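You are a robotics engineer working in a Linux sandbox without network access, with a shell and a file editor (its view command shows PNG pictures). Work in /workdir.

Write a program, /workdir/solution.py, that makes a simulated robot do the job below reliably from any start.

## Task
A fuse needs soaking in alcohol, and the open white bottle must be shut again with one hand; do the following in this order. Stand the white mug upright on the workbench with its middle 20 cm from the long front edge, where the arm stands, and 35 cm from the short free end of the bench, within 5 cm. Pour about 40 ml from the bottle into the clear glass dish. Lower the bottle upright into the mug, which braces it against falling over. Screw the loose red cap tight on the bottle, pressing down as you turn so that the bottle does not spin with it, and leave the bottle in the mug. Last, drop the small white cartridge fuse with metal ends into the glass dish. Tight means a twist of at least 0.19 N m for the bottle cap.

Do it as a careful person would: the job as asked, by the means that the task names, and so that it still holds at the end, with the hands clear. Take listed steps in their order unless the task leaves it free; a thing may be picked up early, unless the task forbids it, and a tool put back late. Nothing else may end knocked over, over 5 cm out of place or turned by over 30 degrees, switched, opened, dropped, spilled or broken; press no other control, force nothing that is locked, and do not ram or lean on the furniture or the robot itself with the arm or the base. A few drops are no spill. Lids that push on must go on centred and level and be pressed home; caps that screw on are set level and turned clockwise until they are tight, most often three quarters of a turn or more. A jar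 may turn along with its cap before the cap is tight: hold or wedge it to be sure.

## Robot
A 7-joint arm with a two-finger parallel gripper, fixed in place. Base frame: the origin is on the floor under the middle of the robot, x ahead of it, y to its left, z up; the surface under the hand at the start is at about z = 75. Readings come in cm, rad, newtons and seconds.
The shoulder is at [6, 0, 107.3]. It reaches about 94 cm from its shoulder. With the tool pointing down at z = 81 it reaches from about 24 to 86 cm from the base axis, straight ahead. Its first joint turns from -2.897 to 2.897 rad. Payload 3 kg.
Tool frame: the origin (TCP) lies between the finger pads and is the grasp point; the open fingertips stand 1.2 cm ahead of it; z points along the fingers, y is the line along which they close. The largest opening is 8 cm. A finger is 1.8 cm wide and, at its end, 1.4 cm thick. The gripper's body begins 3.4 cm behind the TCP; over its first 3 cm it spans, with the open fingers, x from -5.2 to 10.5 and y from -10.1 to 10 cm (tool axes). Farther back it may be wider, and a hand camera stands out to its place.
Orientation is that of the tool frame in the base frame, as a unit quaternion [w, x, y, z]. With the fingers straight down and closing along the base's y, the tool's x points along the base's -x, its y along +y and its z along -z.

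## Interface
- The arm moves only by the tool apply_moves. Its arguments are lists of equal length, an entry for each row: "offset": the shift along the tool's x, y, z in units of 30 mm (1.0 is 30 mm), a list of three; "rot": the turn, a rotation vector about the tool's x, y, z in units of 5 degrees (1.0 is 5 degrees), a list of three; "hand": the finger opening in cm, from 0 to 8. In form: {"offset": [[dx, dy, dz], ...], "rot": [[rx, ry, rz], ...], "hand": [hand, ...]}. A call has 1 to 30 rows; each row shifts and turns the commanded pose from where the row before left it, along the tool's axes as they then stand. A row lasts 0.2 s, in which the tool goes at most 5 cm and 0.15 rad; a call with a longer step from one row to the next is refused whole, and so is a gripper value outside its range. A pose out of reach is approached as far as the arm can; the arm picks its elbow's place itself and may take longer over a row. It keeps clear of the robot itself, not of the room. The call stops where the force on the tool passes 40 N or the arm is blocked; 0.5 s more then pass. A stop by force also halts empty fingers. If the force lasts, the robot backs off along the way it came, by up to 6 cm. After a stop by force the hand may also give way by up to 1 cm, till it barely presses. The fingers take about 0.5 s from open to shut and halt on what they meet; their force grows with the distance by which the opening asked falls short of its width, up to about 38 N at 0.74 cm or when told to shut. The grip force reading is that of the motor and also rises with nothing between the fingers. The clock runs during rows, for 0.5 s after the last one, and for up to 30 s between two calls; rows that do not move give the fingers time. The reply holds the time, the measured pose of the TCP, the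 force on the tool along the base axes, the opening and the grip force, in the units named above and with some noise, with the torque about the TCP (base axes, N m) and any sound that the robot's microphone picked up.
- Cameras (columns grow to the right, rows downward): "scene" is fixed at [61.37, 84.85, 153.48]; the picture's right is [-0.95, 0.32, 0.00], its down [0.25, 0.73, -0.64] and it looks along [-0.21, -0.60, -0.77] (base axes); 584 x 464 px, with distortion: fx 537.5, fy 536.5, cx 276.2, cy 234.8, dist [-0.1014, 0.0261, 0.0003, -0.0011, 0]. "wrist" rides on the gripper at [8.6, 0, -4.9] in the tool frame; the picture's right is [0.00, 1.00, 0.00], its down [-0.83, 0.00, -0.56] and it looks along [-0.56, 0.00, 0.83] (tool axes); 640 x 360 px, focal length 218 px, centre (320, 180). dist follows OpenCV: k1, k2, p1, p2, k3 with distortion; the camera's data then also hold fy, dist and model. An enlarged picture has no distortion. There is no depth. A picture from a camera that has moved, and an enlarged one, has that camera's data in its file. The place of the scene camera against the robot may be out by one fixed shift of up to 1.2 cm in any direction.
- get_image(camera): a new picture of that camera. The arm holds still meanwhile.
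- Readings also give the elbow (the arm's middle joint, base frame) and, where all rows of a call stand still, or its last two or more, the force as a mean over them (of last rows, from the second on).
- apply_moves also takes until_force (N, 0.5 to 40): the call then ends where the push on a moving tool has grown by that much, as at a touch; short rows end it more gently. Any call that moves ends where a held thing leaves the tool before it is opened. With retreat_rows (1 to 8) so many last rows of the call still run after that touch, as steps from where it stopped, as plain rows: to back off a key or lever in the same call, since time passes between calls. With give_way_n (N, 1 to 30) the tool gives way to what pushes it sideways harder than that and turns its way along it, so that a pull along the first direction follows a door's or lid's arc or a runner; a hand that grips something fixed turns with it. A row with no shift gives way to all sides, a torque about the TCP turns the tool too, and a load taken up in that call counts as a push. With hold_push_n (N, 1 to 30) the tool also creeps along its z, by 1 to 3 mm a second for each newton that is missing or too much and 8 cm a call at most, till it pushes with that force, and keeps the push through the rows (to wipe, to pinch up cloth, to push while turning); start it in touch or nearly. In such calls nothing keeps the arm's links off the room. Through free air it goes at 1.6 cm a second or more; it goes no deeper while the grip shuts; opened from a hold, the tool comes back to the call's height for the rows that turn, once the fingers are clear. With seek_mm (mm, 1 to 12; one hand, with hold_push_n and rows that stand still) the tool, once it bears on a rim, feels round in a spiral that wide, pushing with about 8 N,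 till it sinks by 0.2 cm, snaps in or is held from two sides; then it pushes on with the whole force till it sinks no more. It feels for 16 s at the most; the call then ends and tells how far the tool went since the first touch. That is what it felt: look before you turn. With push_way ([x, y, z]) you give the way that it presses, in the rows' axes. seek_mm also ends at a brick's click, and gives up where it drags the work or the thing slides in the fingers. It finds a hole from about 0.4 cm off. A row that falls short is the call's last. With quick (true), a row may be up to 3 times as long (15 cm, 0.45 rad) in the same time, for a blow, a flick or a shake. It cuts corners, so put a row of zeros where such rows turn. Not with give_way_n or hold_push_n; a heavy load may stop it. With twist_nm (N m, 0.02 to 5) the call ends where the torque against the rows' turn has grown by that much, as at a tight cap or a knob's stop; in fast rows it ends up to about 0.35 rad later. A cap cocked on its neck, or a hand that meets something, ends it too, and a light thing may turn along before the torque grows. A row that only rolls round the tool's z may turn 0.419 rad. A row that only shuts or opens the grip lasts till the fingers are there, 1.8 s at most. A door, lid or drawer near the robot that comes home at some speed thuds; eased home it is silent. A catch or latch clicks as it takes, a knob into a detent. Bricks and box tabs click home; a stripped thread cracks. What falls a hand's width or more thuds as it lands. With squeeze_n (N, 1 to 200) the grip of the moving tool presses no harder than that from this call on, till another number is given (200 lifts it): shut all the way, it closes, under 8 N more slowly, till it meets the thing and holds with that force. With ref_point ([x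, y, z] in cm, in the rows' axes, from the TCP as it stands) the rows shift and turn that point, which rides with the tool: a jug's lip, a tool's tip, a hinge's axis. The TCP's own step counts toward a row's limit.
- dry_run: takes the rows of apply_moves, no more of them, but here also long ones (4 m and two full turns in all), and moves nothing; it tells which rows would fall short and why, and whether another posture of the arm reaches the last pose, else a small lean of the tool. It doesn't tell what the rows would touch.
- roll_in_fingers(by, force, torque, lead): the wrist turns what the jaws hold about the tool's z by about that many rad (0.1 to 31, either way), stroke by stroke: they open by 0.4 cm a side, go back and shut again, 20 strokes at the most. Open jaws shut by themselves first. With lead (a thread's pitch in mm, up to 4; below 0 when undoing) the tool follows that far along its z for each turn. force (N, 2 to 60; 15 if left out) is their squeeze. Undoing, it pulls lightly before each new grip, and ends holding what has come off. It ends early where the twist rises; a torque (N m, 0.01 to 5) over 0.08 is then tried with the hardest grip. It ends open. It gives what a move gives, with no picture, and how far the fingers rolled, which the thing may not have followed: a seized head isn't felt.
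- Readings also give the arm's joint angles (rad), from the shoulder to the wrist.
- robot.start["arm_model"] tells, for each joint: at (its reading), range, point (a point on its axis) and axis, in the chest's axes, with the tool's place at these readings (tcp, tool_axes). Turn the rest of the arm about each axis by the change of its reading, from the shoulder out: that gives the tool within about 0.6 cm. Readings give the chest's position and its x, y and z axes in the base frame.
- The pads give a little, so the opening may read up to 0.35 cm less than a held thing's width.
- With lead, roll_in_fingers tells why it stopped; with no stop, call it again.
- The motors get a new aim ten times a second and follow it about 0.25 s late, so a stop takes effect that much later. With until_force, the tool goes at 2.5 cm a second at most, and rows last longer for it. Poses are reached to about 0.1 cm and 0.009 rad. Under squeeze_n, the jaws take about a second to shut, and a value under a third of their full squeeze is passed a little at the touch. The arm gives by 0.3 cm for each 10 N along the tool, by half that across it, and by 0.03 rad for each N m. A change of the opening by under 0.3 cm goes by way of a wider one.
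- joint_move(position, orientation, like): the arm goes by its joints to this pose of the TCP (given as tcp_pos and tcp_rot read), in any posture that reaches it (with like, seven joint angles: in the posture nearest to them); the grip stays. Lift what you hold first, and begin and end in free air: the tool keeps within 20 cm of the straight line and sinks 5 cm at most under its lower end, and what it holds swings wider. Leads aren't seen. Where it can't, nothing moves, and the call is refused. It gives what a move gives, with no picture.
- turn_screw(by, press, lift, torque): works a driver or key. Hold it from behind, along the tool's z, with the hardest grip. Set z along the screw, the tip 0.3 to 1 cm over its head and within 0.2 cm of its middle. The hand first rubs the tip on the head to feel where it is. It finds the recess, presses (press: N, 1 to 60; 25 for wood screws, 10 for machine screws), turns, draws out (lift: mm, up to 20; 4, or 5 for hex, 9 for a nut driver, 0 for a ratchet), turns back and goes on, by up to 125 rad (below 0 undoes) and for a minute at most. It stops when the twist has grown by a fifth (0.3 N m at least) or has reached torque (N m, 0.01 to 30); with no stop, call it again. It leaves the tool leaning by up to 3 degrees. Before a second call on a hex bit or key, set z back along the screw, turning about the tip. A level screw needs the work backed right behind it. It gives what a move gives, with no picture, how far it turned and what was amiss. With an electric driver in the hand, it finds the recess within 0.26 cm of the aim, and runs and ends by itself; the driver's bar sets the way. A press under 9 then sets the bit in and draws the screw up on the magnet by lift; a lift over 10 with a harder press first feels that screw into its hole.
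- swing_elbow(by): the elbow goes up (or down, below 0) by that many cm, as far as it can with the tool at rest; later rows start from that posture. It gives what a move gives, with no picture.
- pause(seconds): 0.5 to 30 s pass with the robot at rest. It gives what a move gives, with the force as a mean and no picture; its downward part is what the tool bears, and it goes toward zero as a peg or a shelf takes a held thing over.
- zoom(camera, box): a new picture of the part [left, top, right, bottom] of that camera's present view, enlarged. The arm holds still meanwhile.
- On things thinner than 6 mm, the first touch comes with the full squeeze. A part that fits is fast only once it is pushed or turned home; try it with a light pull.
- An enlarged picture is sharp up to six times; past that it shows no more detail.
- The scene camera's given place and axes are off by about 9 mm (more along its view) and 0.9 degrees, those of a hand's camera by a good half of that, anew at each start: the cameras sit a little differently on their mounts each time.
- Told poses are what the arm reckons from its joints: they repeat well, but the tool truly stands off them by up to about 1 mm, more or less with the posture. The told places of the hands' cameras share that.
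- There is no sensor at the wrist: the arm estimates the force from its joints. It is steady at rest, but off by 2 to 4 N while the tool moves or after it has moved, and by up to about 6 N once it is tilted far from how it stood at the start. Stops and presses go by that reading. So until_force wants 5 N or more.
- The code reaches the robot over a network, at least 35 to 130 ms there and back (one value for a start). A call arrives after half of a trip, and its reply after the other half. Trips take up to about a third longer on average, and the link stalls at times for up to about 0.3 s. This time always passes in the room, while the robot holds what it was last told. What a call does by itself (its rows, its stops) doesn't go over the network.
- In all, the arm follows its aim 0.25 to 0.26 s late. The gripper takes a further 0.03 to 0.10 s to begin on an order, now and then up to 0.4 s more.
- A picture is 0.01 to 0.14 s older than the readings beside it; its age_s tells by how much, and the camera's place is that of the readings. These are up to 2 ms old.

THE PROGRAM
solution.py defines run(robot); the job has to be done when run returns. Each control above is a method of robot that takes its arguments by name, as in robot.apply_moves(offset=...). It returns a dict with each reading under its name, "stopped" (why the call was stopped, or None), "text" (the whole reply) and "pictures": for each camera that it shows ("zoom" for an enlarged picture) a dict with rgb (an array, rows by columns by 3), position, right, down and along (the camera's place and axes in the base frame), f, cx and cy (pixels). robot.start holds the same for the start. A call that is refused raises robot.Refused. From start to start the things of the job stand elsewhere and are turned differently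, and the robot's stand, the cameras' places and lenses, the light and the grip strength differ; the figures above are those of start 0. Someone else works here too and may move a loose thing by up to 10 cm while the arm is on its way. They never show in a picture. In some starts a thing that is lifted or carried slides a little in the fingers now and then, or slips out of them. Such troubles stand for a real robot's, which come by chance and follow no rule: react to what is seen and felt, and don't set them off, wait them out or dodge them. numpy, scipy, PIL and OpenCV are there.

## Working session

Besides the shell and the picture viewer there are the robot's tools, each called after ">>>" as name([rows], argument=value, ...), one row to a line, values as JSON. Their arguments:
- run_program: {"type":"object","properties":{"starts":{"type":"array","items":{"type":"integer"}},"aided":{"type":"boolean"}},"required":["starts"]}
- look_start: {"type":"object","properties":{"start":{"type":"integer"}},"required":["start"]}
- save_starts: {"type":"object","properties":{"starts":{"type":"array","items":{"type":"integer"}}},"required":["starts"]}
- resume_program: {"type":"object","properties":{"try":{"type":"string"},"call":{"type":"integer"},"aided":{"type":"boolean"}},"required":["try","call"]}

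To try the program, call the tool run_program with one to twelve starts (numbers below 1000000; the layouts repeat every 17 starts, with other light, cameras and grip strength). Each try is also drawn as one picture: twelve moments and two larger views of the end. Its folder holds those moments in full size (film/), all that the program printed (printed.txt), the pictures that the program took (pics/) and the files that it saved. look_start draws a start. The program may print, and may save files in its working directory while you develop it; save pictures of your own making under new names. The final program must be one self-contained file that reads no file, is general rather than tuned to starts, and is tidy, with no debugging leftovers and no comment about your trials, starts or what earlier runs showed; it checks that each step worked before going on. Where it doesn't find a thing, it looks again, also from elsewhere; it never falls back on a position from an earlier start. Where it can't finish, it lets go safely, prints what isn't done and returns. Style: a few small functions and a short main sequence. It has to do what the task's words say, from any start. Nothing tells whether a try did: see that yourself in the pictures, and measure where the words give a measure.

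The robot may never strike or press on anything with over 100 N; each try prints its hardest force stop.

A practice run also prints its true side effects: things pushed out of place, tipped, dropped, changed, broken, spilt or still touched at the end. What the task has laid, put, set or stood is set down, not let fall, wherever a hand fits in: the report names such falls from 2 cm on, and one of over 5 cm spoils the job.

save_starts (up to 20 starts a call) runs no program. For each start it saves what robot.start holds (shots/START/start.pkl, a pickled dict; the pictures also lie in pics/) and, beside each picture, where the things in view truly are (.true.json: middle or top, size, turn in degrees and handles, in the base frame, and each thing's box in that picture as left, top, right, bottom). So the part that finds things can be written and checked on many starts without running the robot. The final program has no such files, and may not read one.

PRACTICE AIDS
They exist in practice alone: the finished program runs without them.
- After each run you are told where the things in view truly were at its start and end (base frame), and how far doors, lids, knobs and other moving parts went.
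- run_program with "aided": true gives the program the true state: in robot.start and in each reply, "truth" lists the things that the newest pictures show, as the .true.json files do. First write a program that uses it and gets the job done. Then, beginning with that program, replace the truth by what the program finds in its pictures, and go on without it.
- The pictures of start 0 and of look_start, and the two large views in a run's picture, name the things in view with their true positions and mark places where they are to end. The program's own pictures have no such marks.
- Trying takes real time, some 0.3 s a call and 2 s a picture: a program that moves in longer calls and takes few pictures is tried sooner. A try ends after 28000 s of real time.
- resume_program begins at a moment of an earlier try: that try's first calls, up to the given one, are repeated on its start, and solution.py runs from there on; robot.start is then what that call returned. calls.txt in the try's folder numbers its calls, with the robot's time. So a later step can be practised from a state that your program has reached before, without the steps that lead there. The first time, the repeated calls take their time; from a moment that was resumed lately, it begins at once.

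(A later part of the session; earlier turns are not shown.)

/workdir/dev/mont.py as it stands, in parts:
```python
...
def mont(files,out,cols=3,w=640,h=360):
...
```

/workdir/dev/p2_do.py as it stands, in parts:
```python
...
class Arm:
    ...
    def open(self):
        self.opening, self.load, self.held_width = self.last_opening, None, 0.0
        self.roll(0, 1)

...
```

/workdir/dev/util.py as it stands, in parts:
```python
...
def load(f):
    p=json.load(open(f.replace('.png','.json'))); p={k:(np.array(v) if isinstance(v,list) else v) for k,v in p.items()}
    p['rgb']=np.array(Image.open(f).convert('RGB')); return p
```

```bash
cd /workdir; cat dev/p1_see.py; cat dev/build.sh; cat dev/wrap.py; cat dev/lg.py
```

```text
"""Soaks a fuse in alcohol and shuts the bottle again, guided by the wrist camera.

Lengths are in cm and angles in rad. Heights count from the bench top.
"""
import contextlib
import itertools

import cv2
import numpy as np
from scipy.optimize import least_squares
from scipy.spatial.transform import Rotation

BENCH = 75.0
UP = np.array([0.0, 0.0, 1.0])
RADIUS = {'mug': 3.9, 'bottle': 2.8, 'dish': 4.2, 'cap': 1.65, 'fuse': 1.6}
HEIGHT = {'mug': 9.5, 'bottle': 11.8, 'dish': 3.3, 'cap': 1.5, 'fuse': 0.6}
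MUG_FLOOR, DISH_FLOOR, DISH_BORE = 0.7, 0.4, 3.75
SIDE_HEIGHT, SIDE_LEAN = 6.2, np.radians(62)  # the grip round the bottle's body
ML_PER_RAD = 315                              # what the bottle gives for further tilt, once it runs
SAG_PER_N = 0.013                             # how far the tool strays outward as it presses down
CAP_GRIP, CAP_ON = 1.45, 11.6                 # the TCP over the cap's foot; that foot on the bottle in the mug


class Setback(Exception):
    """Something went wrong that another attempt may mend."""


def unit(angle):
    return np.stack([np.cos(angle), np.sin(angle), np.zeros_like(angle)], -1)


def bearing(vector):
    return np.arctan2(vector[1], vector[0])


def wrap(angle):
    return (angle + np.pi) % (2 * np.pi) - np.pi


def at(point, height):
    return np.array([point[0], point[1], BENCH + height])


def apart(a, b):
    return np.linalg.norm((a - b)[..., :2], axis=-1)


def ramp(value, low, high):
    return np.clip((value - low) / (high - low), 0, 1)


# ---------------------------------------------------------------- pictures

class View:
    """A wrist picture; mount is the shift and turn by which its camera is off its told place."""

    def __init__(self, picture, mount):
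        axes = np.array([picture['right'], picture['down'], picture['along']]).T
        self.eye = picture['position'] + axes @ mount[:3]
        self.axes = axes @ Rotation.from_rotvec(mount[3:], degrees=True).as_matrix()
        self.rgb, self.focal = picture['rgb'], picture['f']
        self.middle = np.array([picture['cx'], picture['cy']]) - 0.5

    def pixels(self, points):
        local = (points - self.eye) @ self.axes
        return self.middle + self.focal * local[..., :2] / np.maximum(local[..., 2:], 0.01)

    def shows(self, points):
        """Whether the points lie in the part of the picture above the fingers."""
        pixels = self.pixels(points)
        return ((pixels > 2) & (pixels < (self.rgb.shape[1] - 3, 225))).all(-1)

    def on_bench(self, pixels):
        rays = np.c_[(pixels - self.middle) / self.focal, np.ones(len(pixels))] @ self.axes.T
        return self.eye + rays * (BENCH - self.eye[2]) / rays[:, 2:]


class Patch:
    """What a view shows at a grid of points: log brightness, blueness and redness."""

    def __init__(self, view, points):
        pixels = np.clip(view.pixels(points), -9, 9999).astype(np.float32)
        inside = (pixels > 1) & (pixels < np.array(view.rgb.shape[1::-1]) - 2)
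        self.seen = inside.all(-1).astype(np.float32)
        self.step = apart(points[0, 0], points[0, 1])
        self.log = np.log(20 + cv2.remap(view.rgb.astype(np.float32), pixels, None, cv2.INTER_LINEAR,
                                         borderMode=cv2.BORDER_REPLICATE))
        self.light = self.log.mean(-1)
        self.blue = self.log[..., 2] - self.log[..., 0]
        self.red = self.log[..., 0] - self.log[..., 1]

    def ring(self, inner, outer):
        span = int(outer / self.step) + 2
        y, x = np.mgrid[-span:span + 1, -span:span + 1] * self.step
        weight = ramp(np.minimum(np.hypot(x, y) - inner, outer - np.hypot(x, y)), -self.step, 0)
        return weight / weight.sum(), np.arctan2(y, x)

    def gather(self, values, kernel):
        return cv2.filter2D((values * self.seen).astype(np.float32), -1, kernel)

    def mean(self, values, inner, outer):
        """The mean of the values over a ring about each point."""
        weight, _ = self.ring(inner, outer)
        return self.gather(values, weight) / np.maximum(self.gather(1, weight), 0.3)

    def roundness(self, inner, outer, faint=0.03):
        """How far, up to 1, the edges in a ring about each point run round that point."""
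        dy, dx = np.gradient(cv2.GaussianBlur(self.log, None, 0.7), axis=(0, 1))
        xx, yy, xy = (dx * dx).mean(-1), (dy * dy).mean(-1), (dx * dy).mean(-1)
        strength = xx + yy + faint ** 2
        weight, angle = self.ring(inner, outer)
        agreement = (self.gather((xx - yy) / strength, weight * np.cos(2 * angle))
                     + self.gather(2 * xy / strength, weight * np.sin(2 * angle)))
        return agreement / np.maximum(self.gather(1, weight), 0.7)


def grid(centre, half, step):
    ticks = np.arange(-int(half / step), int(half / step) + 1) * step
    return centre + np.stack([*np.meshgrid(ticks, ticks), np.zeros((len(ticks),) * 2)], -1)


def mug_look(patch):
    """A grey rim round a darker hollow."""
    hollow = patch.mean(patch.light, 3.65, 3.7) - patch.mean(patch.light, 2, 3.1)
    grey = patch.mean(ramp(patch.blue, -0.24, -0.1), 2.5, 3.7)
    return patch.roundness(3.45, 3.9, 0.02) * ramp(hollow, 0, 0.1) * grey


def bottle_look(patch):
    """A small white rim round a dark mouth."""
    hollow = patch.mean(patch.light, 1.15, 1.15) - patch.mean(patch.light, 0, 0.8)
    white = patch.mean(ramp(patch.blue, -0.24, -0.1) * (patch.light > np.log(80)), 1.15, 1.15)
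    return patch.roundness(1, 1) * ramp(hollow, 0, 0.15) * white


def dish_look(patch):
    """A thin dark ring with little inside it."""
    width = np.ones((int(0.3 / patch.step) * 2 + 1,) * 2)
    line = ramp(cv2.morphologyEx(patch.light, cv2.MORPH_BLACKHAT, width), 0, 0.2)
    return patch.roundness(3.9, 4.2) * ramp(patch.mean(line, 4, 4.1) - patch.mean(line, 0, 3.4), 0, 0.5)


def cap_look(patch):
    """A red disc with no red round it."""
    red = ramp(patch.red, 0.35, 0.6)
    return patch.mean(red, 0, 1.65) - 2 * patch.mean(red, 2.8, 3.3)


def bar_scores(patch):
    """For each of 24 directions, how much a short light bar is bluer than all round it."""
    blue, light = (cv2.GaussianBlur(values, None, 0.12 / patch.step) for values in (patch.blue, patch.light))
    for angle in np.arange(24) * np.pi / 24:
        def shifted(values, along, across):
            x, y, _ = (along * unit(angle) + across * unit(angle + np.pi / 2)) / patch.step
            return cv2.warpAffine(values, np.float32([[1, 0, -x], [0, 1, -y]]), values.shape[::-1],
                                  borderMode=cv2.BORDER_REPLICATE)
        contrast = [shifted(blue, x, 0) - np.maximum(shifted(blue, x, -0.75), shifted(blue, x, 0.75))
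                    for x in (-1.2, -0.4, 0.4, 1.2)]
        contrast += [shifted(blue, 1.25 * end, 0) - shifted(blue, 2.2 * end, 0) for end in (-1, 1)]
        least = np.min(contrast, 0)
        white = ramp(light - np.maximum(shifted(light, 0, -0.75), shifted(light, 0, 0.75)), -0.45, -0.2)
        yield np.minimum(least + np.mean(contrast, 0), 6 * least) * white * patch.seen


def fuse_look(patch):
    return np.max(list(bar_scores(patch)), 0)


# The score of each thing, the height where it shows, the grid step and the least score that counts.
LOOKS = {'mug': (mug_look, 9.4, 0.15, 0.55), 'bottle': (bottle_look, 11.8, 0.08, 0.75),
         'dish': (dish_look, 3.2, 0.11, 0.4), 'cap': (cap_look, 1.03, 0.1, 0.65),
         'fuse': (fuse_look, 0.35, 0.1, 0.35)}


def sightings(view, name, near, reach, lift=0.0, allowed=None):
    """The likeliest places of a thing, best first, each with its score over the least that counts."""
    look, height, step, least = LOOKS[name]
    points = grid(at(near, height + lift), reach + 4.5, step)
    score = look(Patch(view, points)) * (apart(points, near) < reach) / least
    if allowed:
        score *= allowed(points)
    while score.max() > 0:
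        around = apart(points, points.reshape(-1, 3)[score.argmax()])
        weight = np.maximum(score - 0.85 * score.max(), 0) * (around < 0.8)
        yield at(np.average(points, (0, 1), np.repeat(weight[..., None], 3, -1)), 0), score.max()
        score[around < 2.5] = 0


def sighting(view, name, near, reach, lift=0.0):
    return next(sightings(view, name, near, reach, lift), (near, 0.0))


def fuse_direction(view, fuse):
    patch = Patch(view, grid(at(fuse, 0.35), 2.6, 0.1))
    return np.argmax([score[23:30, 23:30].max() for score in bar_scores(patch)]) * np.pi / 24


def handle_direction(view, mug):
    """The direction in which a narrow grey arc stands out from the mug."""
    angles = np.radians(np.arange(0, 360, 4))
    arc = np.concatenate([mug + out * unit(angles)[None] + up * UP
                          for out, up in ((5, 7.8), (5.8, 7.6), (6.6, 7), (7.2, 6), (7.2, 4.8), (6.8, 3.5))])
    middle, left, right = (np.minimum(Patch(view, arc + side * unit(angles + np.pi / 2)).blue, 0)
                           for side in (0, -1.4, 1.4))
    return angles[(middle - np.maximum(left, right) + (middle - np.minimum(left, right)) / 4).sum(0).argmax()]


def millilitres(view, dish):
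    """What the dish holds, by the height of the liquid's dark edge on the far wall."""
    angles = bearing(dish - view.eye) + np.linspace(-1, 1, 41)
    heights = np.arange(0.2, 2.8, 0.02)
    wall = Patch(view, dish + DISH_BORE * unit(angles) + heights[:, None, None] * UP).log[..., 0]
    edge = np.median(np.gradient(cv2.GaussianBlur(wall, None, 1.5), axis=0), 1)
    if edge.max() < 0.015:
        return 0.0
    return max(np.pi * DISH_BORE ** 2 * (heights[edge.argmax()] - DISH_FLOOR), 1.0)


def is_wood(patch):
    return (patch.blue < -0.05) & (patch.light > np.log(120))


def wood_marks(view):
    """The places and descriptors of distinct marks in the grain of the bench."""
    points = grid(view.on_bench(view.middle[None] - [0, 50])[0], 45, 0.15)
    patch = Patch(view, points)
    detail = np.clip(128 + 900 * (patch.light - cv2.GaussianBlur(patch.light, None, 6)), 0, 255)
    mask = cv2.erode(np.uint8(is_wood(patch) & view.shows(points)), np.ones((5, 5)))
    keys, descriptors = cv2.SIFT_create(1500).detectAndCompute(np.uint8(detail), mask)
    return points[0, 0] + 0.15 * np.array([(*key.pt, 0) for key in keys]).reshape(-1, 3), descriptors


def calibrate(pictures):
    """The camera mount under which each mark on the bench falls on one place in all pictures."""
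    mount, pairs = np.zeros(6), []
    views = [View(picture, mount) for picture in pictures]
    marks = [(index, *wood_marks(view)) for index, view in enumerate(views)]
    for (i, here, these), (j, there, those) in itertools.combinations([m for m in marks if len(m[1])], 2):
        close = np.uint8(apart(here[:, None], there) < 3.5)
        matches = [(best[0].queryIdx, best[0].trainIdx) for best in cv2.BFMatcher().knnMatch(these, those, 2, close)
                   if len(best) == 2 and best[0].distance < 0.7 * best[1].distance]
        if matches:
            first, second = np.transpose(matches)
            pairs.append((i, views[i].pixels(here[first]), j, views[j].pixels(there[second])))
    if sum(len(pair[1]) for pair in pairs) < 100:
        raise Setback('too few marks on the bench to set the camera right')

    def misfit(mount):
        views = [View(picture, mount) for picture in pictures]
        return np.concatenate([(views[i].on_bench(a) - views[j].on_bench(b))[:, :2].ravel() for i, a, j, b in pairs])

    for scale in (0.6, 0.2, 0.07):
        mount = least_squares(misfit, mount, loss='cauchy', f_scale=scale).x
    return mount


class Bench:
    """The front edge and the free end of the bench, found where the wood gives way to the floor."""

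    def __init__(self, views):
        self.views = views
        rays = BENCH * UP + np.arange(25, 100, 0.25)[:, None, None] * unit(np.radians(np.arange(360)))
        wood, bare = self.cover(rays)
        edge = np.array([rays[row, ray] for ray, row in enumerate(wood.argmax(0)) if row > 12 and bare[row - 12, ray]])
        if len(edge) < 20:
            raise Setback('the front edge of the bench is not in sight')
        lines = [(angle, front) for angle in np.radians(np.arange(0, 360, 0.25))
                 for front in np.percentile(edge @ unit(angle), (25, 50, 75)) if front > 0]
        angle, self.front = max(lines, key=lambda line: np.exp(-(edge @ unit(line[0]) - line[1]) ** 2).sum())
        self.inward, self.along = unit(angle), unit(angle + np.pi / 2)

    def cover(self, points):
        """Which of the points show wood, and which are in sight and don't."""
        wood = np.any([view.shows(points) & is_wood(Patch(view, points)) for view in self.views], 0)
        return wood, ~wood & np.any([view.shows(points) for view in self.views], 0)

    def point(self, along, depth):
        return BENCH * UP + np.multiply.outer(along, self.along) + np.multiply.outer(self.front + depth, self.inward)

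    def depth(self, points):
        return points @ self.inward - self.front

    def free_end(self):
        """How far along the front edge the nearer open end lies."""
        ends = []
        for alongs in (np.arange(0, 130, 0.25), -np.arange(0, 130, 0.25)):
            wood, bare = (cells.mean(0) for cells in self.cover(self.point(*np.meshgrid(alongs, np.arange(2, 16)))))
            ends += [alongs[i] for i in np.flatnonzero(wood > 0.3 * (wood + bare))[-1:] if bare[i:i + 40].sum() > 20]
        if not ends:
            raise Setback('the free end of the bench is not in sight')
        return min(ends, key=abs)
cd /workdir/dev; cat p1_see.py p2_do.py > final.py; if [ "$1" = dev ]; then cat final.py wrap.py > ../solution.py; else cp final.py ../solution.py; fi; python3 -c "import final"; wc -l ../solution.py


# ---- dev wrapper
import pickle as _pk, traceback as _tb, copy as _cp, time as _tm, sys as _sys
_run=run; _SAVE=[]; _LOG=[]; _T={}; _ST={}
_N={'mug':'mug','bottle':'alcohol bottle','dish':'glass dish','cap':'bottle cap','fuse':'cartridge fuse'}
def _true(n):
    t=_T.get(_N.get(n))
    if t is None: return None
    p=np.array(t['centre'],float)
    return p-1.9*unit(np.radians(t['yaw'])) if n=='mug' else p
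def _log(*a): _LOG.append(' '.join(str(x) for x in a))
def _stack():
    f=_sys._getframe(2); o=[]
    while f and f.f_code.co_name!='attempt': o.append(f.f_code.co_name); f=f.f_back
    return '/'.join(x for x in o[::-1] if x not in('rows','follow','call','<dictcomp>','picture'))
class _Proxy:
    def __init__(s,r): s._r=r; s.start=r.start; s.Refused=r.Refused; s.n=0; s.last=r.start; s._see(r.start); _SAVE.append(dict(tag='start',pic=r.start['pictures'].get('wrist'),T=_cp.deepcopy(_T)))
    def _see(s,rep):
        for t in rep.get('truth',[]): _T[t['name']]=t
    def __getattr__(s,k):
        def call(**kw):
            rep=getattr(s._r,k)(**kw); s.n+=1; s._see(rep); tag=_stack()
            if k in('get_image','zoom'):
                _SAVE.append(dict(tag=tag,n=s.n,pic=rep['pictures']['zoom' if k=='zoom' else 'wrist'],p=np.array(s.last['tcp_pos']),q=s.last['tcp_rot'],T=_cp.deepcopy(_T)))
            else:
                s.last=rep
                _log('#%d'%s.n,tag,rep['t'],rep['tcp_pos'],'F',rep['force'],'tz',rep['wrist_torque'][2],'gap',rep['finger_gap'],rep['grasp_force'],'q',rep['joint angles'],(rep['stopped'] or '')[:70],[l for l in rep['text'].split('\n') if 'sound' in l or 'heard' in l] or '','|',{n:(*_T[N]['centre'],_T[N]['yaw'],_T[N]['tilt']) for n,N in _N.items() if N in _T})
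            return rep
        return call
_sighting=sighting; _ml=millilitres; _cal=calibrate; _hd=handle_direction; _seat=held_mouth; _pt=press_and_turn; _tip=tip
def sighting(view,name,near,reach,lift=0.):
    t0=_tm.process_time(); r=_sighting(view,name,near,reach,lift); t=_true(name)
    _log('SEE',_stack(),name,'score %.2f'%r[1],'moved %.2f'%apart(r[0],near),'err',None if t is None else np.round((r[0]-t)[:2],2),'%.1fs'%(_tm.process_time()-t0)); return r
def millilitres(v,d): r=_ml(v,d); _log('ML %.1f'%r); return r
def calibrate(p): t0=_tm.process_time(); r=_cal(p); _ST['mount']=r; _log('MOUNT',np.round(r,2),'%.1fs'%(_tm.process_time()-t0)); return r
def handle_direction(v,m): r=_hd(v,m); _log('HANDLE %.0f'%np.degrees(r),_T.get('mug',{}).get('yaw')); return r
def held_mouth(a,v):
    n=len(_LOG); r=_seat(a,v); del _LOG[n:]; _log('SEAT','%.2f,%.1f'%((r-a.pos)@unit(a.yaw),r[2]-a.pos[2]-5.6)); return r
def tip(a,s,h,t): _log('TIP %.1f across %.0f'%(np.degrees(t),np.degrees(bearing(s.spots['dish'])-h))); r=_tip(a,s,h,t); _log('TIP =%.1f'%np.degrees(r)); return r
def press_and_turn(*a): r=_pt(*a); _log('TWISTS',' '.join('%d'%round(100*x) for x in r)); return r
def run(robot):
    import builtins
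    globals()['print']=lambda *a:(_log('PRINT',*a),builtins.print(*a))
    p=_Proxy(robot)
    try: _run(p)
    except Exception: print(_tb.format_exc()[-900:])
    _pk.dump(dict(pics=_SAVE,mount=_ST.get('mount')),open('data.pkl','wb')); open('log.txt','w').write('\n'.join(_LOG)+'\n')
import sys,re
f,pat=sys.argv[1],sys.argv[2]
names=sys.argv[3].split(',') if len(sys.argv)>3 else []
for l in open(f'runs/{f}/log.txt'):
    if not re.search(pat,l): continue
    l=l.rstrip()
    if l.startswith('#'):
        a,b=l.split(' | '); T=eval(b)
        a=re.sub(r" q \[[^\]]*\]",'',a)
        print(a,'|',*[f'{n}{T.get(n)}' for n in names])
    else: print(l[:150])
```

```bash
cd /workdir; python3 dev/lg.py 021_start7 'place_mug|PRINT' mug,bottle | head -50 | cut -c1-330; ls runs/021_start7
```

```text
#21 place_mug/find/look_down/travel 28.7 [58.67, 21.63, 108.99] F [-0.9, -0.2, 0.5] tz 0.05 gap 7.99 0.2   | mug(58.9, 19.9, 79.7, -79.0, 0) bottle(38.4, 49.6, 80.9, 175.0, 0)
SEE place_mug/find/pick_out mug score 1.64 moved 0.08 err [ 0.03 -0.21] 0.0s
#24 place_mug/travel 32.4 [54.81, 26.22, 99.97] F [1.0, -1.3, 0.5] tz 0.03 gap 7.99 0.0   | mug(58.9, 19.9, 79.7, -79.0, 0) bottle(38.4, 49.6, 80.9, 175.0, 0)
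SEE place_mug/check mug score 1.64 moved 0.08 err [-0.05 -0.17] 0.0s
#27 place_mug/pick_up/close_in/travel 34.5 [55.39, 23.32, 98.03] F [0.4, 1.6, 1.4] tz 0.06 gap 7.99 0.0   | mug(58.9, 19.9, 79.7, -79.0, 0) bottle(38.4, 49.6, 80.9, 175.0, 0)
#28 place_mug/pick_up/close_in/move 35.8 [55.47, 23.45, 97.94] F [-0.4, -1.2, 1.2] tz -0.03 gap 3.54 0.0   | mug(58.9, 19.9, 79.7, -79.0, 0) bottle(38.4, 49.6, 80.9, 175.0, 0)
#29 place_mug/pick_up/close_in/move 39.6 [55.39, 23.39, 89.88] F [0.8, 1.6, 3.7] tz 0.07 gap 3.54 0.2   | mug(58.9, 19.9, 79.7, -79.0, 0) bottle(38.4, 49.6, 80.9, 175.0, 0)
SEE place_mug/pick_up/close_in/check mug score 1.54 moved 0.16 err [ 0.12 -0.08] 0.0s
#32 place_mug/pick_up/close_in/move 41.7 [55.47, 23.49, 86.82] F [-1.0, -0.9, 1.4] tz 0.26 gap 3.54 0.0   | mug(58.9, 19.9, 79.7, -79.0, 0) bottle(38.4, 49.6, 80.9, 175.0, 0)
SEE place_mug/pick_up/close_in/check mug score 1.21 moved 0.07 err [ 0.18 -0.1 ] 0.0s
#34 place_mug/pick_up/close_in/move 43.2 [55.54, 23.52, 84.76] F [0.1, -2.5, 1.2] tz 0.07 gap 3.54 0.1   | mug(58.9, 19.9, 79.7, -79.0, 0) bottle(38.4, 49.6, 80.9, 175.0, 0)
SEE place_mug/pick_up/close_in/check mug score 1.16 moved 0.02 err [ 0.13 -0.06] 0.0s
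#36 place_mug/pick_up/close_in/move 44.7 [55.48, 23.51, 82.79] F [-1.6, -0.6, 1.9] tz 0.07 gap 3.54 0.1   | mug(58.9, 19.9, 79.7, -79.0, 0) bottle(38.4, 49.6, 80.9, 175.0, 0)
#37 place_mug/pick_up/shut/roll 45.7 [55.52, 23.47, 82.86] F [-2.5, -1.9, 3.6] tz -0.03 gap 0.57 26.1   | mug(59.0, 19.8, 79.8, -78.0, 0) bottle(38.4, 49.6, 80.9, 175.0, 0)
#38 place_mug/carry/move 48.5 [55.6, 23.44, 96.33] F [0.5, -0.7, -2.2] tz -0.1 gap 0.57 26.0   | mug(59.0, 20.2, 90.8, -77.0, 5) bottle(38.4, 49.6, 80.9, 175.0, 0)
#39 place_mug/carry/move 54.7 [22.08, 66.19, 96.14] F [0.0, -0.5, -0.2] tz -0.04 gap 0.57 26.4   | mug(25.6, 62.9, 90.6, -77.0, 4) bottle(34.0, 56.8, 77.8, -149.0, 90)
#40 place_mug/put_down/lower 61.3 [22.13, 66.07, 86.01] F [0.5, 0.2, -2.2] tz 0.14 gap 0.57 26.2   | mug(25.7, 62.8, 80.6, -76.0, 4) bottle(34.0, 56.8, 77.8, -149.0, 90)
#41 place_mug/put_down/lower 62.8 [22.11, 66.26, 85.15] F [-1.9, -0.7, -2.9] tz 0.08 gap 0.54 26.2 stopped in row 4: the force on the tool changed by as much as was aske  | mug(25.7, 62.8, 79.8, -77.0, 3) bottle(34.0, 56.8, 77.8, -149.0, 90)
#42 place_mug/put_down/lower 64.0 [22.03, 66.33, 85.03] F [0.2, -0.7, -0.2] tz 0.04 gap 0.54 25.8 stopped in row 3: the force on the tool changed by as much as was aske  | mug(25.6, 62.7, 79.8, -77.0, 1) bottle(34.0, 56.8, 77.8, -149.0, 90)
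PRINT place_mug: the mug met something on its way down
#50 place_mug/find/look_down/travel 85.2 [55.58, 23.36, 97.98] F [-2.1, 1.3, 0.5] tz 0.07 gap 3.54 0.1   | mug(59.0, 20.0, 79.7, -77.0, 0) bottle(34.0, 56.8, 77.8, -149.0, 90)
#51 place_mug/find/look_down/travel 86.8 [58.67, 21.65, 109.03] F [-0.3, -0.8, 1.8] tz -0.03 gap 3.54 0.1   | mug(59.0, 20.0, 79.7, -77.0, 0) bottle(34.0, 56.8, 77.8, -149.0, 90)
SEE place_mug/find/pick_out mug score 1.63 moved 0.13 err [-0.03 -0.22] 0.0s
#54 place_mug/travel 89.7 [54.74, 26.22, 100.02] F [-0.9, -0.5, 1.4] tz 0.13 gap 3.54 0.1   | mug(59.0, 20.0, 79.7, -77.0, 0) bottle(34.0, 56.8, 77.8, -149.0, 90)
SEE place_mug/check mug score 1.64 moved 0.04 err [-0.07 -0.23] 0.0s
#57 place_mug/pick_up/close_in/travel 91.8 [55.46, 23.4, 97.98] F [-1.5, 0.3, 1.5] tz 0.17 gap 3.54 0.1   | mug(59.0, 20.0, 79.7, -77.0, 0) bottle(34.0, 56.8, 77.8, -149.0, 90)
#58 place_mug/pick_up/close_in/move 92.5 [55.32, 23.48, 97.98] F [0.9, 0.9, 0.6] tz 0.13 gap 3.54 0.0   | mug(59.0, 20.0, 79.7, -77.0, 0) bottle(34.0, 56.8, 77.8, -149.0, 90)
#59 place_mug/pick_up/close_in/move 96.4 [55.33, 23.45, 89.76] F [0.1, 0.5, 3.7] tz 0.05 gap 3.54 0.0   | mug(59.0, 20.0, 79.7, -77.0, 0) bottle(34.0, 56.8, 77.8, -149.0, 90)
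SEE place_mug/pick_up/close_in/check mug score 1.55 moved 0.18 err [ 0.1  -0.11] 0.0s
#62 place_mug/pick_up/close_in/move 98.4 [55.56, 23.5, 86.88] F [0.8, 0.1, 0.2] tz 0.03 gap 3.54 0.0   | mug(59.0, 20.0, 79.7, -77.0, 0) bottle(34.0, 56.8, 77.8, -149.0, 90)
SEE place_mug/pick_up/close_in/check mug score 1.25 moved 0.05 err [ 0.13 -0.15] 0.0s
#64 place_mug/pick_up/close_in/move 100.0 [55.53, 23.61, 84.77] F [0.0, 0.3, 1.6] tz 0.05 gap 3.54 0.1   | mug(59.0, 20.0, 79.7, -77.0, 0) bottle(34.0, 56.8, 77.8, -149.0, 90)
SEE place_mug/pick_up/close_in/check mug score 1.14 moved 0.06 err [ 0.15 -0.06] 0.0s
#66 place_mug/pick_up/close_in/move 101.5 [55.52, 23.6, 82.78] F [-0.9, -0.5, -0.2] tz 0.1 gap 3.54 0.0   | mug(59.0, 20.0, 79.7, -77.0, 0) bottle(34.0, 56.8, 77.8, -149.0, 90)
#67 place_mug/pick_up/shut/roll 102.5 [55.53, 23.54, 82.85] F [0.3, -0.8, 2.7] tz -0.04 gap 0.54 26.5   | mug(59.1, 19.9, 79.8, -76.0, 0) bottle(34.0, 56.8, 77.8, -149.0, 90)
#68 place_mug/carry/move 105.1 [55.62, 23.57, 96.36] F [0.3, 0.1, -3.2] tz -0.1 gap 0.49 26.0   | mug(59.2, 20.0, 93.0, -73.0, 2) bottle(34.0, 56.8, 77.8, -149.0, 90)
#69 place_mug/carry/move 111.3 [22.0, 66.16, 96.14] F [0.5, 1.2, -1.0] tz 0.0 gap 0.46 25.6   | mug(25.7, 62.6, 92.5, -71.0, 1) bottle(34.0, 56.8, 77.8, -149.0, 90)
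#70 place_mug/put_down/lower 117.9 [22.05, 66.11, 85.91] F [0.8, 0.4, -0.5] tz 0.06 gap 0.46 26.0   | mug(25.7, 62.6, 82.3, -71.0, 1) bottle(34.0, 56.8, 77.8, -149.0, 90)
#71 place_mug/put_down/lower 120.4 [22.03, 66.26, 83.37] F [1.3, 1.5, -0.7] tz -0.01 gap 0.46 26.0 stopped in row 9: the force on the tool changed by as much as was aske  | mug(25.7, 62.7, 79.8, -71.0, 1) bottle(34.0, 56.8, 77.8, -149.0, 90)
#72 place_mug/put_down/back_off/open/roll 121.4 [22.05, 66.17, 83.41] F [-0.6, 0.1, 2.0] tz -0.1 gap 3.46 0.1   | mug(25.6, 62.7, 79.7, -71.0, 0) bottle(34.0, 56.8, 77.8, -149.0, 90)
#73 place_mug/put_down/back_off 122.8 [21.98, 66.09, 90.37] F [0.2, 1.1, 0.9] tz -0.08 gap 3.46 0.0   | mug(25.6, 62.7, 79.7, -71.0, 0) bottle(34.0, 56.8, 77.8, -149.0, 90)
SEE place_mug/check mug score 1.48 moved 0.26 err [ 0.1  -0.08] 0.0s
PRINT pour: the bottle is not to be seen
PRINT pour: the bottle is not to be seen
PRINT pour: the bottle is not to be seen
PRINT pour: the bottle is not to be seen
PRINT pour: the bottle is not to be seen
PRINT pour: the bottle is not to be seen
PRINT pour: the bottle is not to be seen
PRINT pour: the bottle is not to be seen
calls.txt
data.pkl
film
film.png
log.txt
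pics
printed.txt
solution.py
```

```bash
cd /workdir; grep -E 'drop_fuse' runs/021_start6/log.txt | head -24 | cut -d'|' -f1 | cut -c1-300
```

```text
#215 drop_fuse/find/look_down/travel 345.8 [66.63, 25.89, 97.97] F [-0.6, -1.2, -0.2] tz -0.21 gap 5.19 0.0 q [0.506, 0.424, -0.117, 1.728, 0.059, 0.993, -0.864]   
#216 drop_fuse/find/look_down/travel 347.9 [65.92, 2.76, 109.0] F [-1.3, -0.3, 0.4] tz -0.06 gap 5.19 0.1 q [0.398, 0.075, -0.361, 1.967, 0.035, 0.967, -0.017]   
SEE drop_fuse/find/pick_out fuse score 0.97 moved 0.13 err [27.44 -8.41] 0.1s
SEE drop_fuse/find/pick_out fuse score 1.46 moved 1.49 err [ 30.41 -10.37] 0.1s
SEE drop_fuse/find/pick_out dish score 1.82 moved 0.01 err [-0.15  0.05] 0.0s
#221 drop_fuse/pick_up/close_in/travel/move 353.3 [85.92, 1.7, 98.78] F [-1.3, -0.9, 1.5] tz 0.1 gap 2.4 0.1 q [0.075, 1.141, -0.183, 0.485, 0.162, 1.511, 0.103]   
PRINT drop_fuse: the arm did not get there: out of reach
#224 drop_fuse/find/look_down/travel 358.3 [66.0, 1.24, 109.0] F [0.5, -0.2, 0.6] tz 0.01 gap 2.4 0.1 q [0.257, 0.047, -0.237, 2.016, 0.01, 0.89, -0.003]   
SEE drop_fuse/find/pick_out fuse score 2.25 moved 1.07 err [31.41 -9.98] 0.0s
SEE drop_fuse/find/pick_out dish score 1.81 moved 0.03 err [-0.12  0.07] 0.0s
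#228 drop_fuse/pick_up/close_in/travel/move 361.6 [85.97, 1.98, 98.99] F [-2.0, 0.0, 1.5] tz 0.07 gap 2.4 0.1 q [0.066, 1.143, -0.148, 0.473, 0.136, 1.513, -0.122]   
PRINT drop_fuse: the arm did not get there: out of reach
#231 drop_fuse/find/look_down/travel 366.5 [65.94, 1.52, 109.06] F [0.3, 0.6, 0.3] tz -0.15 gap 2.4 0.1 q [0.079, 0.038, -0.054, 2.03, 0.0, 0.869, 0.005]   
SEE drop_fuse/find/pick_out fuse score 2.88 moved 0.80 err [ 32.04 -10.45] 0.1s
SEE drop_fuse/find/pick_out dish score 1.81 moved 0.02 err [-0.12  0.04] 0.0s
#235 drop_fuse/pick_up/close_in/travel/move 369.8 [86.1, 1.61, 99.27] F [-0.4, 0.1, 0.4] tz -0.08 gap 2.4 0.0 q [0.04, 1.194, -0.075, 0.374, 0.059, 1.55, 0.354]   
PRINT drop_fuse: the arm did not get there: out of reach
#238 drop_fuse/find/look_down/travel 374.7 [65.96, 1.15, 109.05] F [0.0, 0.5, 0.0] tz -0.15 gap 2.4 0.1 q [0.01, 0.035, 0.009, 2.037, -0.005, 0.857, 0.009]   
SEE drop_fuse/find/pick_out fuse score 2.86 moved 0.00 err [ 32.04 -10.45] 0.0s
SEE drop_fuse/find/pick_out dish score 1.81 moved 0.04 err [-0.15  0.07] 0.0s
#242 drop_fuse/pick_up/close_in/travel/move 378.0 [86.2, 1.51, 99.35] F [-1.0, -0.4, 0.7] tz 0.01 gap 2.4 0.1 q [0.026, 1.152, -0.021, 0.447, 0.012, 1.515, 0.356]   
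PRINT drop_fuse: the arm did not get there: out of reach
#245 drop_fuse/find/look_down/travel 382.8 [65.97, 1.15, 108.99] F [-0.4, -0.6, -0.2] tz -0.04 gap 2.4 0.0 q [0.0, 0.035, 0.019, 2.039, 0.003, 0.853, -0.002]   
SEE drop_fuse/find/pick_out fuse score 2.88 moved 0.00 err [ 32.04 -10.45] 0.1s
```

```bash
cd /workdir; grep -E 'fuse' runs/021_start6/log.txt | grep SEE | head; cat dev/mont.py; python3 - <<'E'
import pickle,sys
sys.path.insert(0,'dev')
from mont import mont
D=pickle.load(open('runs/021_start6/data.pkl','rb'))
P=[p for p in D['pics'] if p['tag'].startswith('drop_fuse') or p['tag'].startswith('survey/find')]
for p in P[:22]: print(p['tag'],p.get('n'),p['p'])
mont([p['pic']['rgb'] for p in P[:16]],'/tmp/m.png',4,480,270)
E
```

```text
SEE survey/find/pick_out fuse score 1.02 moved 0.97 err [27.32 -8.45] 0.1s
SEE drop_fuse/find/pick_out fuse score 0.97 moved 0.13 err [27.44 -8.41] 0.1s
SEE drop_fuse/find/pick_out fuse score 1.46 moved 1.49 err [ 30.41 -10.37] 0.1s
SEE drop_fuse/find/pick_out dish score 1.82 moved 0.01 err [-0.15  0.05] 0.0s
SEE drop_fuse/find/pick_out fuse score 2.25 moved 1.07 err [31.41 -9.98] 0.0s
SEE drop_fuse/find/pick_out dish score 1.81 moved 0.03 err [-0.12  0.07] 0.0s
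SEE drop_fuse/find/pick_out fuse score 2.88 moved 0.80 err [ 32.04 -10.45] 0.1s
SEE drop_fuse/find/pick_out dish score 1.81 moved 0.02 err [-0.12  0.04] 0.0s
SEE drop_fuse/find/pick_out fuse score 2.86 moved 0.00 err [ 32.04 -10.45] 0.0s
SEE drop_fuse/find/pick_out dish score 1.81 moved 0.04 err [-0.15  0.07] 0.0s
import sys, numpy as np
from PIL import Image, ImageDraw
def mont(files,out,cols=3,w=640,h=360):
    rows=(len(files)+cols-1)//cols
    M=Image.new('RGB',(cols*w,rows*h))
    for i,f in enumerate(files):
        im=Image.open(f).convert('RGB') if isinstance(f,str) else Image.fromarray(f)
        s=min(w/im.width,h/im.height); im=im.resize((int(im.width*s),int(im.height*s)),Image.LANCZOS)
        if isinstance(f,str): ImageDraw.Draw(im).text((3,3),f.split('/')[-1],fill=(255,0,255))
        M.paste(im,((i%cols)*w,(i//cols)*h))
    M.save(out)
if __name__=='__main__':
    mont(sys.argv[4:],sys.argv[1],int(sys.argv[2]),int(sys.argv[3]),int(sys.argv[3])*9//16)
survey/find/look_down 12 [ 61.05   0.28 108.93]
survey/find/pick_out/close_up 13 [ 61.05   0.28 108.93]
survey/find/pick_out/close_up 14 [ 61.05   0.28 108.93]
survey/find/pick_out/close_up 15 [ 61.05   0.28 108.93]
survey/find/pick_out/close_up 16 [ 61.05   0.28 108.93]
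survey/find/pick_out/close_up 17 [ 61.05   0.28 108.93]
drop_fuse/find/look_down 217 [ 65.92   2.76 109.  ]
drop_fuse/find/pick_out/close_up 218 [ 65.92   2.76 109.  ]
drop_fuse/find/pick_out/close_up 219 [ 65.92   2.76 109.  ]
drop_fuse/find/pick_out/close_up 220 [ 65.92   2.76 109.  ]
drop_fuse/find/look_down 225 [ 66.     1.24 109.  ]
drop_fuse/find/pick_out/close_up 226 [ 66.     1.24 109.  ]
drop_fuse/find/pick_out/close_up 227 [ 66.     1.24 109.  ]
drop_fuse/find/look_down 232 [ 65.94   1.52 109.06]
drop_fuse/find/pick_out/close_up 233 [ 65.94   1.52 109.06]
drop_fuse/find/pick_out/close_up 234 [ 65.94   1.52 109.06]
drop_fuse/find/look_down 239 [ 65.96   1.15 109.05]
drop_fuse/find/pick_out/close_up 240 [ 65.96   1.15 109.05]
drop_fuse/find/pick_out/close_up 241 [ 65.96   1.15 109.05]
drop_fuse/find/look_down 246 [ 65.97   1.15 108.99]
drop_fuse/find/pick_out/close_up 247 [ 65.97   1.15 108.99]
drop_fuse/find/pick_out/close_up 248 [ 65.97   1.15 108.99]
```

View /tmp/m.png

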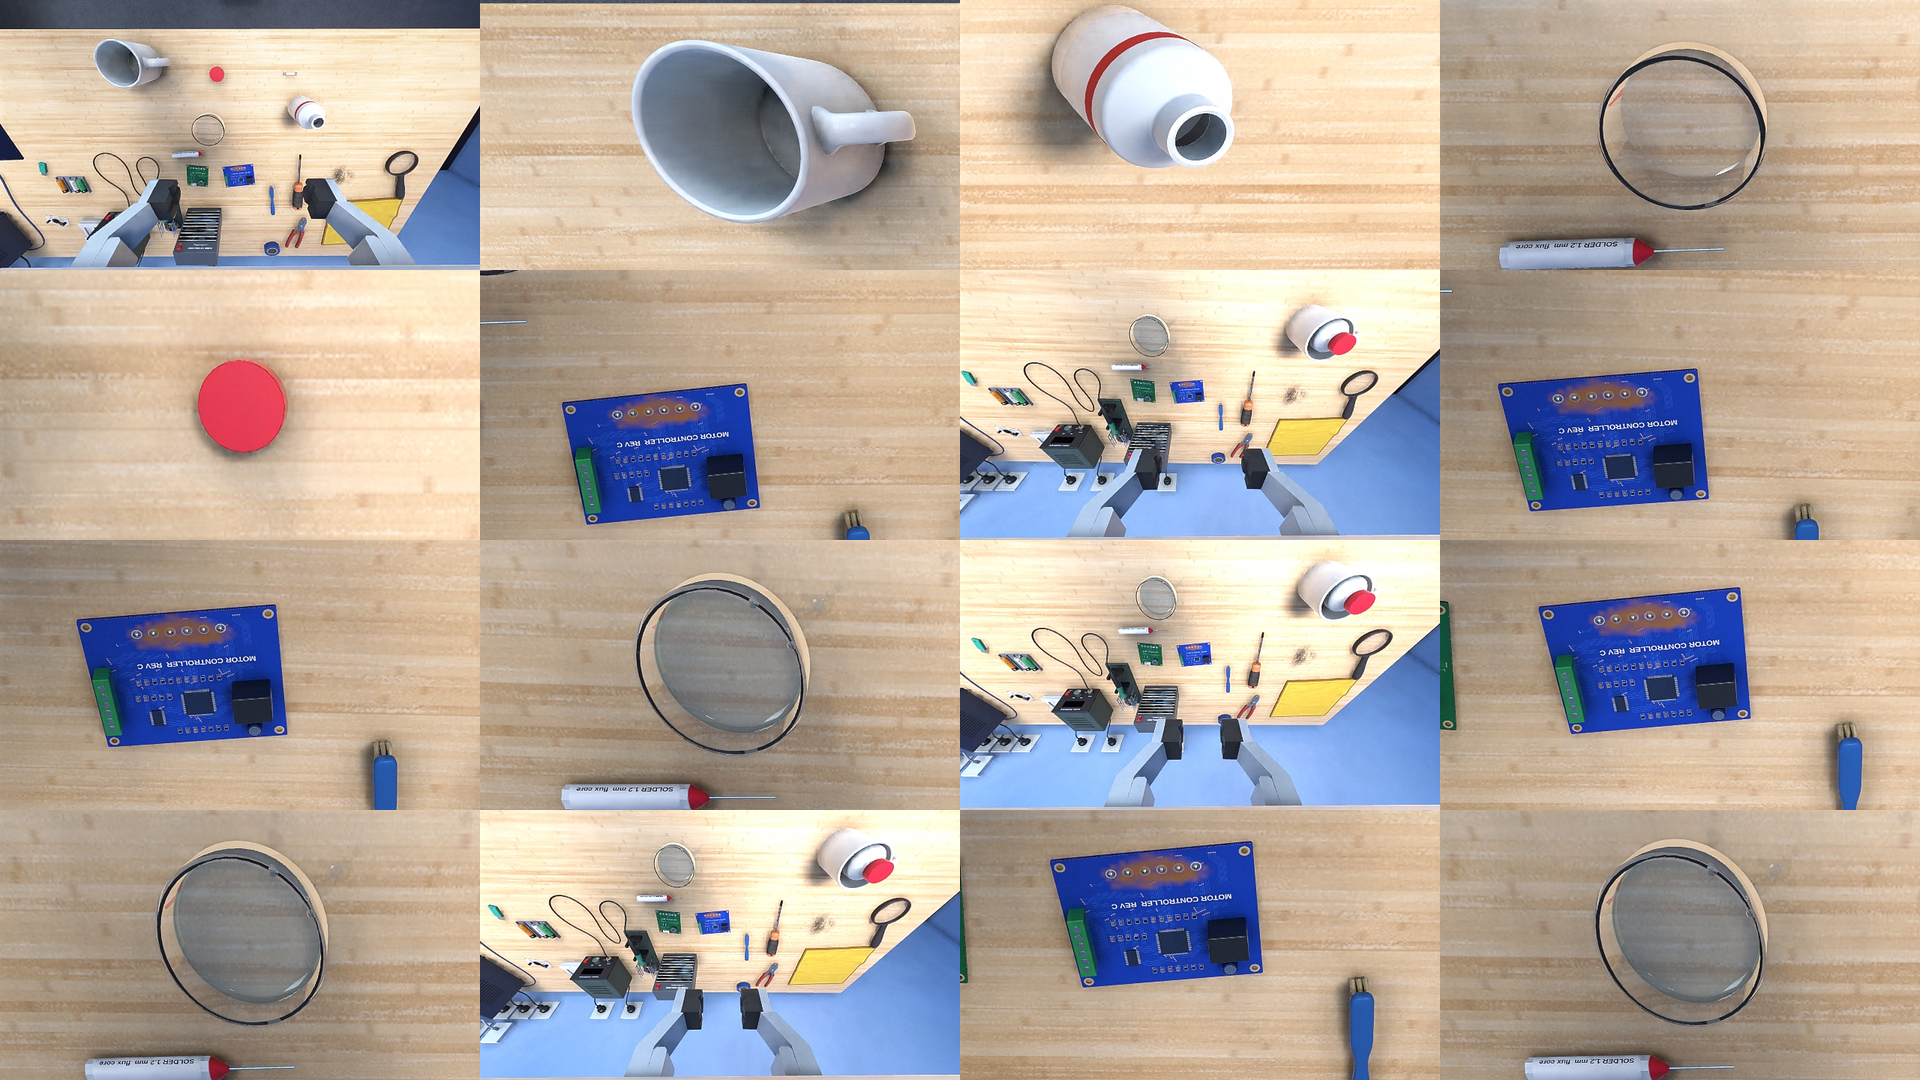

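```bash
cd /workdir; ls runs | tr '\n' ' '; cat dev/slide.py | head -30; cat > dev/sl2.py <<'E'
import glob,re,sys,numpy as np
for f in sorted(glob.glob('runs/%s/log.txt'%sys.argv[1])):
    rows=[]
    for l in open(f):
        if not l.startswith('#') or ' | ' not in l: continue
        a,b=l.split(' | ')
        try: T=eval(b)
        except: continue
        m=re.match(r'#(\d+) (\S+) ([\d.]+) (\[[^\]]*\]).* gap ([\d.-]+)',a)
        if not m: continue
        rows.append((int(m[1]),m[2],float(m[3]),np.array(eval(m[4])),float(m[5]),T))
    ref=None
    for n,tag,t,p,g,T in rows:
        if tag.endswith('pick_up/shut/roll'):
            name='mug' if 'place_mug' in tag else 'cap' if 'set_cap' in tag else 'fuse' if 'fuse' in tag else 'bottle'
            if name not in T: ref=None; continue
            ref=(name,p[2]-T[name][2],t,p[2],g); last=0; continue
        if ref and ('open' in tag or 'travel' in tag): ref=None
        if ref and 'tip' not in tag:
            d=p[2]-T[ref[0]][2]-ref[1]
            if abs(d-last)>0.45 or g<ref[4]-0.25:
                print(f.split('/')[1],n,tag,ref[0],'dt %.1f lift %.1f slide %.1f tilt %s gap %.2f->%.2f'%(t-ref[2],p[2]-ref[3],d,T[ref[0]][4],ref[4],g)); last=d
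                if g<ref[4]-0.25: ref=None
E
python3 dev/sl2.py '0*' | cut -c1-150
```

```text
002_start1 003_start0 004_start0 005_start0 006_start0 007_start0 008_start0 009_start0 010_start12 010_start2 011_start12 012_start12 013_start1 013_start13 013_start14 013_start3 013_start4 013_start5 013_start6 013_start7 013_start8 013_start9 014_start0 014_start13 015_start0 016_start1 016_start10 016_start11 016_start13 016_start15 016_start5 017_start1 018_start1 019_start1 020_start15 020_start16 020_start2 020_start4 020_start6 020_start8 021_start12 021_start14 021_start16 021_start3 021_start6 021_start7 021_start9 import pickle,glob,numpy as np
np.set_printoptions(precision=2,suppress=True)
N={'mug':'mug','neck':'alcohol bottle','side':'alcohol bottle','cap':'bottle cap','fuse':'cartridge fuse'}
for r in sorted(glob.glob('runs/01[03]_*')):
    D=pickle.load(open(r+'/data.pkl','rb')); print(r)
    out=[]
    for d in D:
        t=d['tag']; n=None
        if t in('held_mug','held_mug2'): n='mug'
        elif t in('held_neck','held_neck2','side_grip','side_lift','tilt55','tilt85','level85'): n='alcohol bottle'
        elif t in('held_cap','cap_over'): n='bottle cap'
        elif t in('held_fuse','fuse_over'): n='cartridge fuse'
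        if n and n in d['T']:
            T=d['T'][n]; q=d['R'].T@(np.array(T['centre'])-d['p'])
            out.append('%s %.1f %.1f %.1f t%d'%(t.replace('held_',''),*q,T['tilt']))
    print('  '+' | '.join(out))
    T=D[-1]['T']; print('  end',{k[:5]:T[k]['centre'] for k in ('mug','alcohol bottle','glass dish','bottle cap','cartridge fuse') if k in T})
016_start10 34 place_mug/carry/move mug dt 1.4 lift 5.4 slide 0.8 tilt 5 gap 0.59->0.59
016_start10 142 lower_bottle/carry/move bottle dt 2.6 lift 11.3 slide 11.3 tilt 0 gap 2.57->0.00
020_start16 66 pour/take_from_side/carry/move bottle dt 3.4 lift 2.5 slide 1.0 tilt 1 gap 2.55->2.52
020_start16 137 let_go/carry/move bottle dt 124.1 lift 2.7 slide 0.6 tilt 10 gap 5.52->5.43
020_start16 161 pour/carry/move bottle dt 2.0 lift 3.5 slide 3.2 tilt 0 gap 5.46->5.40
020_start16 190 pour/carry/move bottle dt 1.5 lift 3.5 slide 3.5 tilt 0 gap 5.43->5.55
020_start16 191 pour/carry/move bottle dt 2.9 lift 4.6 slide 4.6 tilt 0 gap 5.43->3.66
020_start2 79 pour/carry/move bottle dt 2.6 lift 2.7 slide 2.7 tilt 0 gap 5.44->5.44
020_start4 143 lower_bottle/carry/move bottle dt 2.4 lift 11.3 slide 11.3 tilt 0 gap 2.55->0.00
020_start4 164 lower_bottle/carry/move bottle dt 5.6 lift 11.6 slide 0.5 tilt 0 gap 2.55->2.51
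021_start16 65 pour/take_from_side/carry/move bottle dt 2.0 lift 2.5 slide 2.5 tilt 0 gap 2.55->0.00
021_start16 165 lower_bottle/carry/move bottle dt 2.3 lift 10.0 slide 10.0 tilt 0 gap 2.58->0.00
021_start16 212 set_cap/carry/move cap dt 3.2 lift 18.6 slide 0.5 tilt 0 gap 3.27->3.24
021_start7 38 place_mug/carry/move mug dt 2.8 lift 13.5 slide 2.5 tilt 5 gap 0.57->0.57
021_start7 69 place_mug/carry/move mug dt 8.8 lift 13.3 slide 0.6 tilt 1 gap 0.54->0.46
```

```bash
cd /workdir; cat > dev/t6.py <<'E'
import pickle,glob,sys,numpy as np
sys.path.insert(0,'dev')
from final import *
from mont import mont
M=pickle.load(open('dev/mounts.pkl','rb')); print(type(M), list(M)[:4] if hasattr(M,'__iter__') else M)
ims=[]
for r in sorted(glob.glob('runs/013_*')):
    D=pickle.load(open(r+'/data.pkl','rb'))
    for d in D:
        if d['tag'] in('held_mug','held_neck','held_cap','held_fuse'):
            ims.append(d['pic']['rgb'] if 'pic' in d else None)
print(D[0].keys(),[d['tag'] for d in D])
mont(ims[:16],'/tmp/m.png',4,480,270)
E
python3 dev/t6.py
```

```text
<class 'dict'> ['12', '2', '1', '13']
dict_keys(['tag', 'pic', 'p', 'R', 'gap', 'T']) ['start', 'sweep', 'sweep', 'sweep', 'sweepz_mug', 'sweepz_bottle', 'sweepz_dish', 'sweepz_cap', 'sweepz_fuse', 'hover_mug', 'hoverz_mug', 'near0.3_mug', 'near0.7_mug', 'near1.0_mug', 'held_mug', 'held_mug2', 'placed_mug', 'hover_bottle', 'hoverz_bottle', 'near0.3_bottle', 'near0.7_bottle', 'near1.0_bottle', 'side_grip', 'side_lift', 'level0', 'level0', 'level0z', 'tilt55', 'tilt72', 'tilt77', 'level77', 'level77z', 'level81', 'level81z', 'tilt85', 'back55', 'level85', 'level85z', 'side_placed', 'hover_bottle', 'hoverz_bottle', 'near0.3_bottle', 'near0.7_bottle', 'near1.0_bottle', 'held_neck', 'held_neck2', 'placed_bottle', 'hover_bottle',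 'hoverz_bottle', 'hover_cap', 'hoverz_cap', 'near0.3_cap', 'near0.7_cap', 'near1.0_cap', 'held_cap', 'cap_over', 'cap_on', 'capped', 'hover_fuse', 'hoverz_fuse', 'near0.3_fuse', 'near0.7_fuse', 'near1.0_fuse', 'held_fuse', 'fuse_over', 'fuse_in', 'fuse_inz']
```

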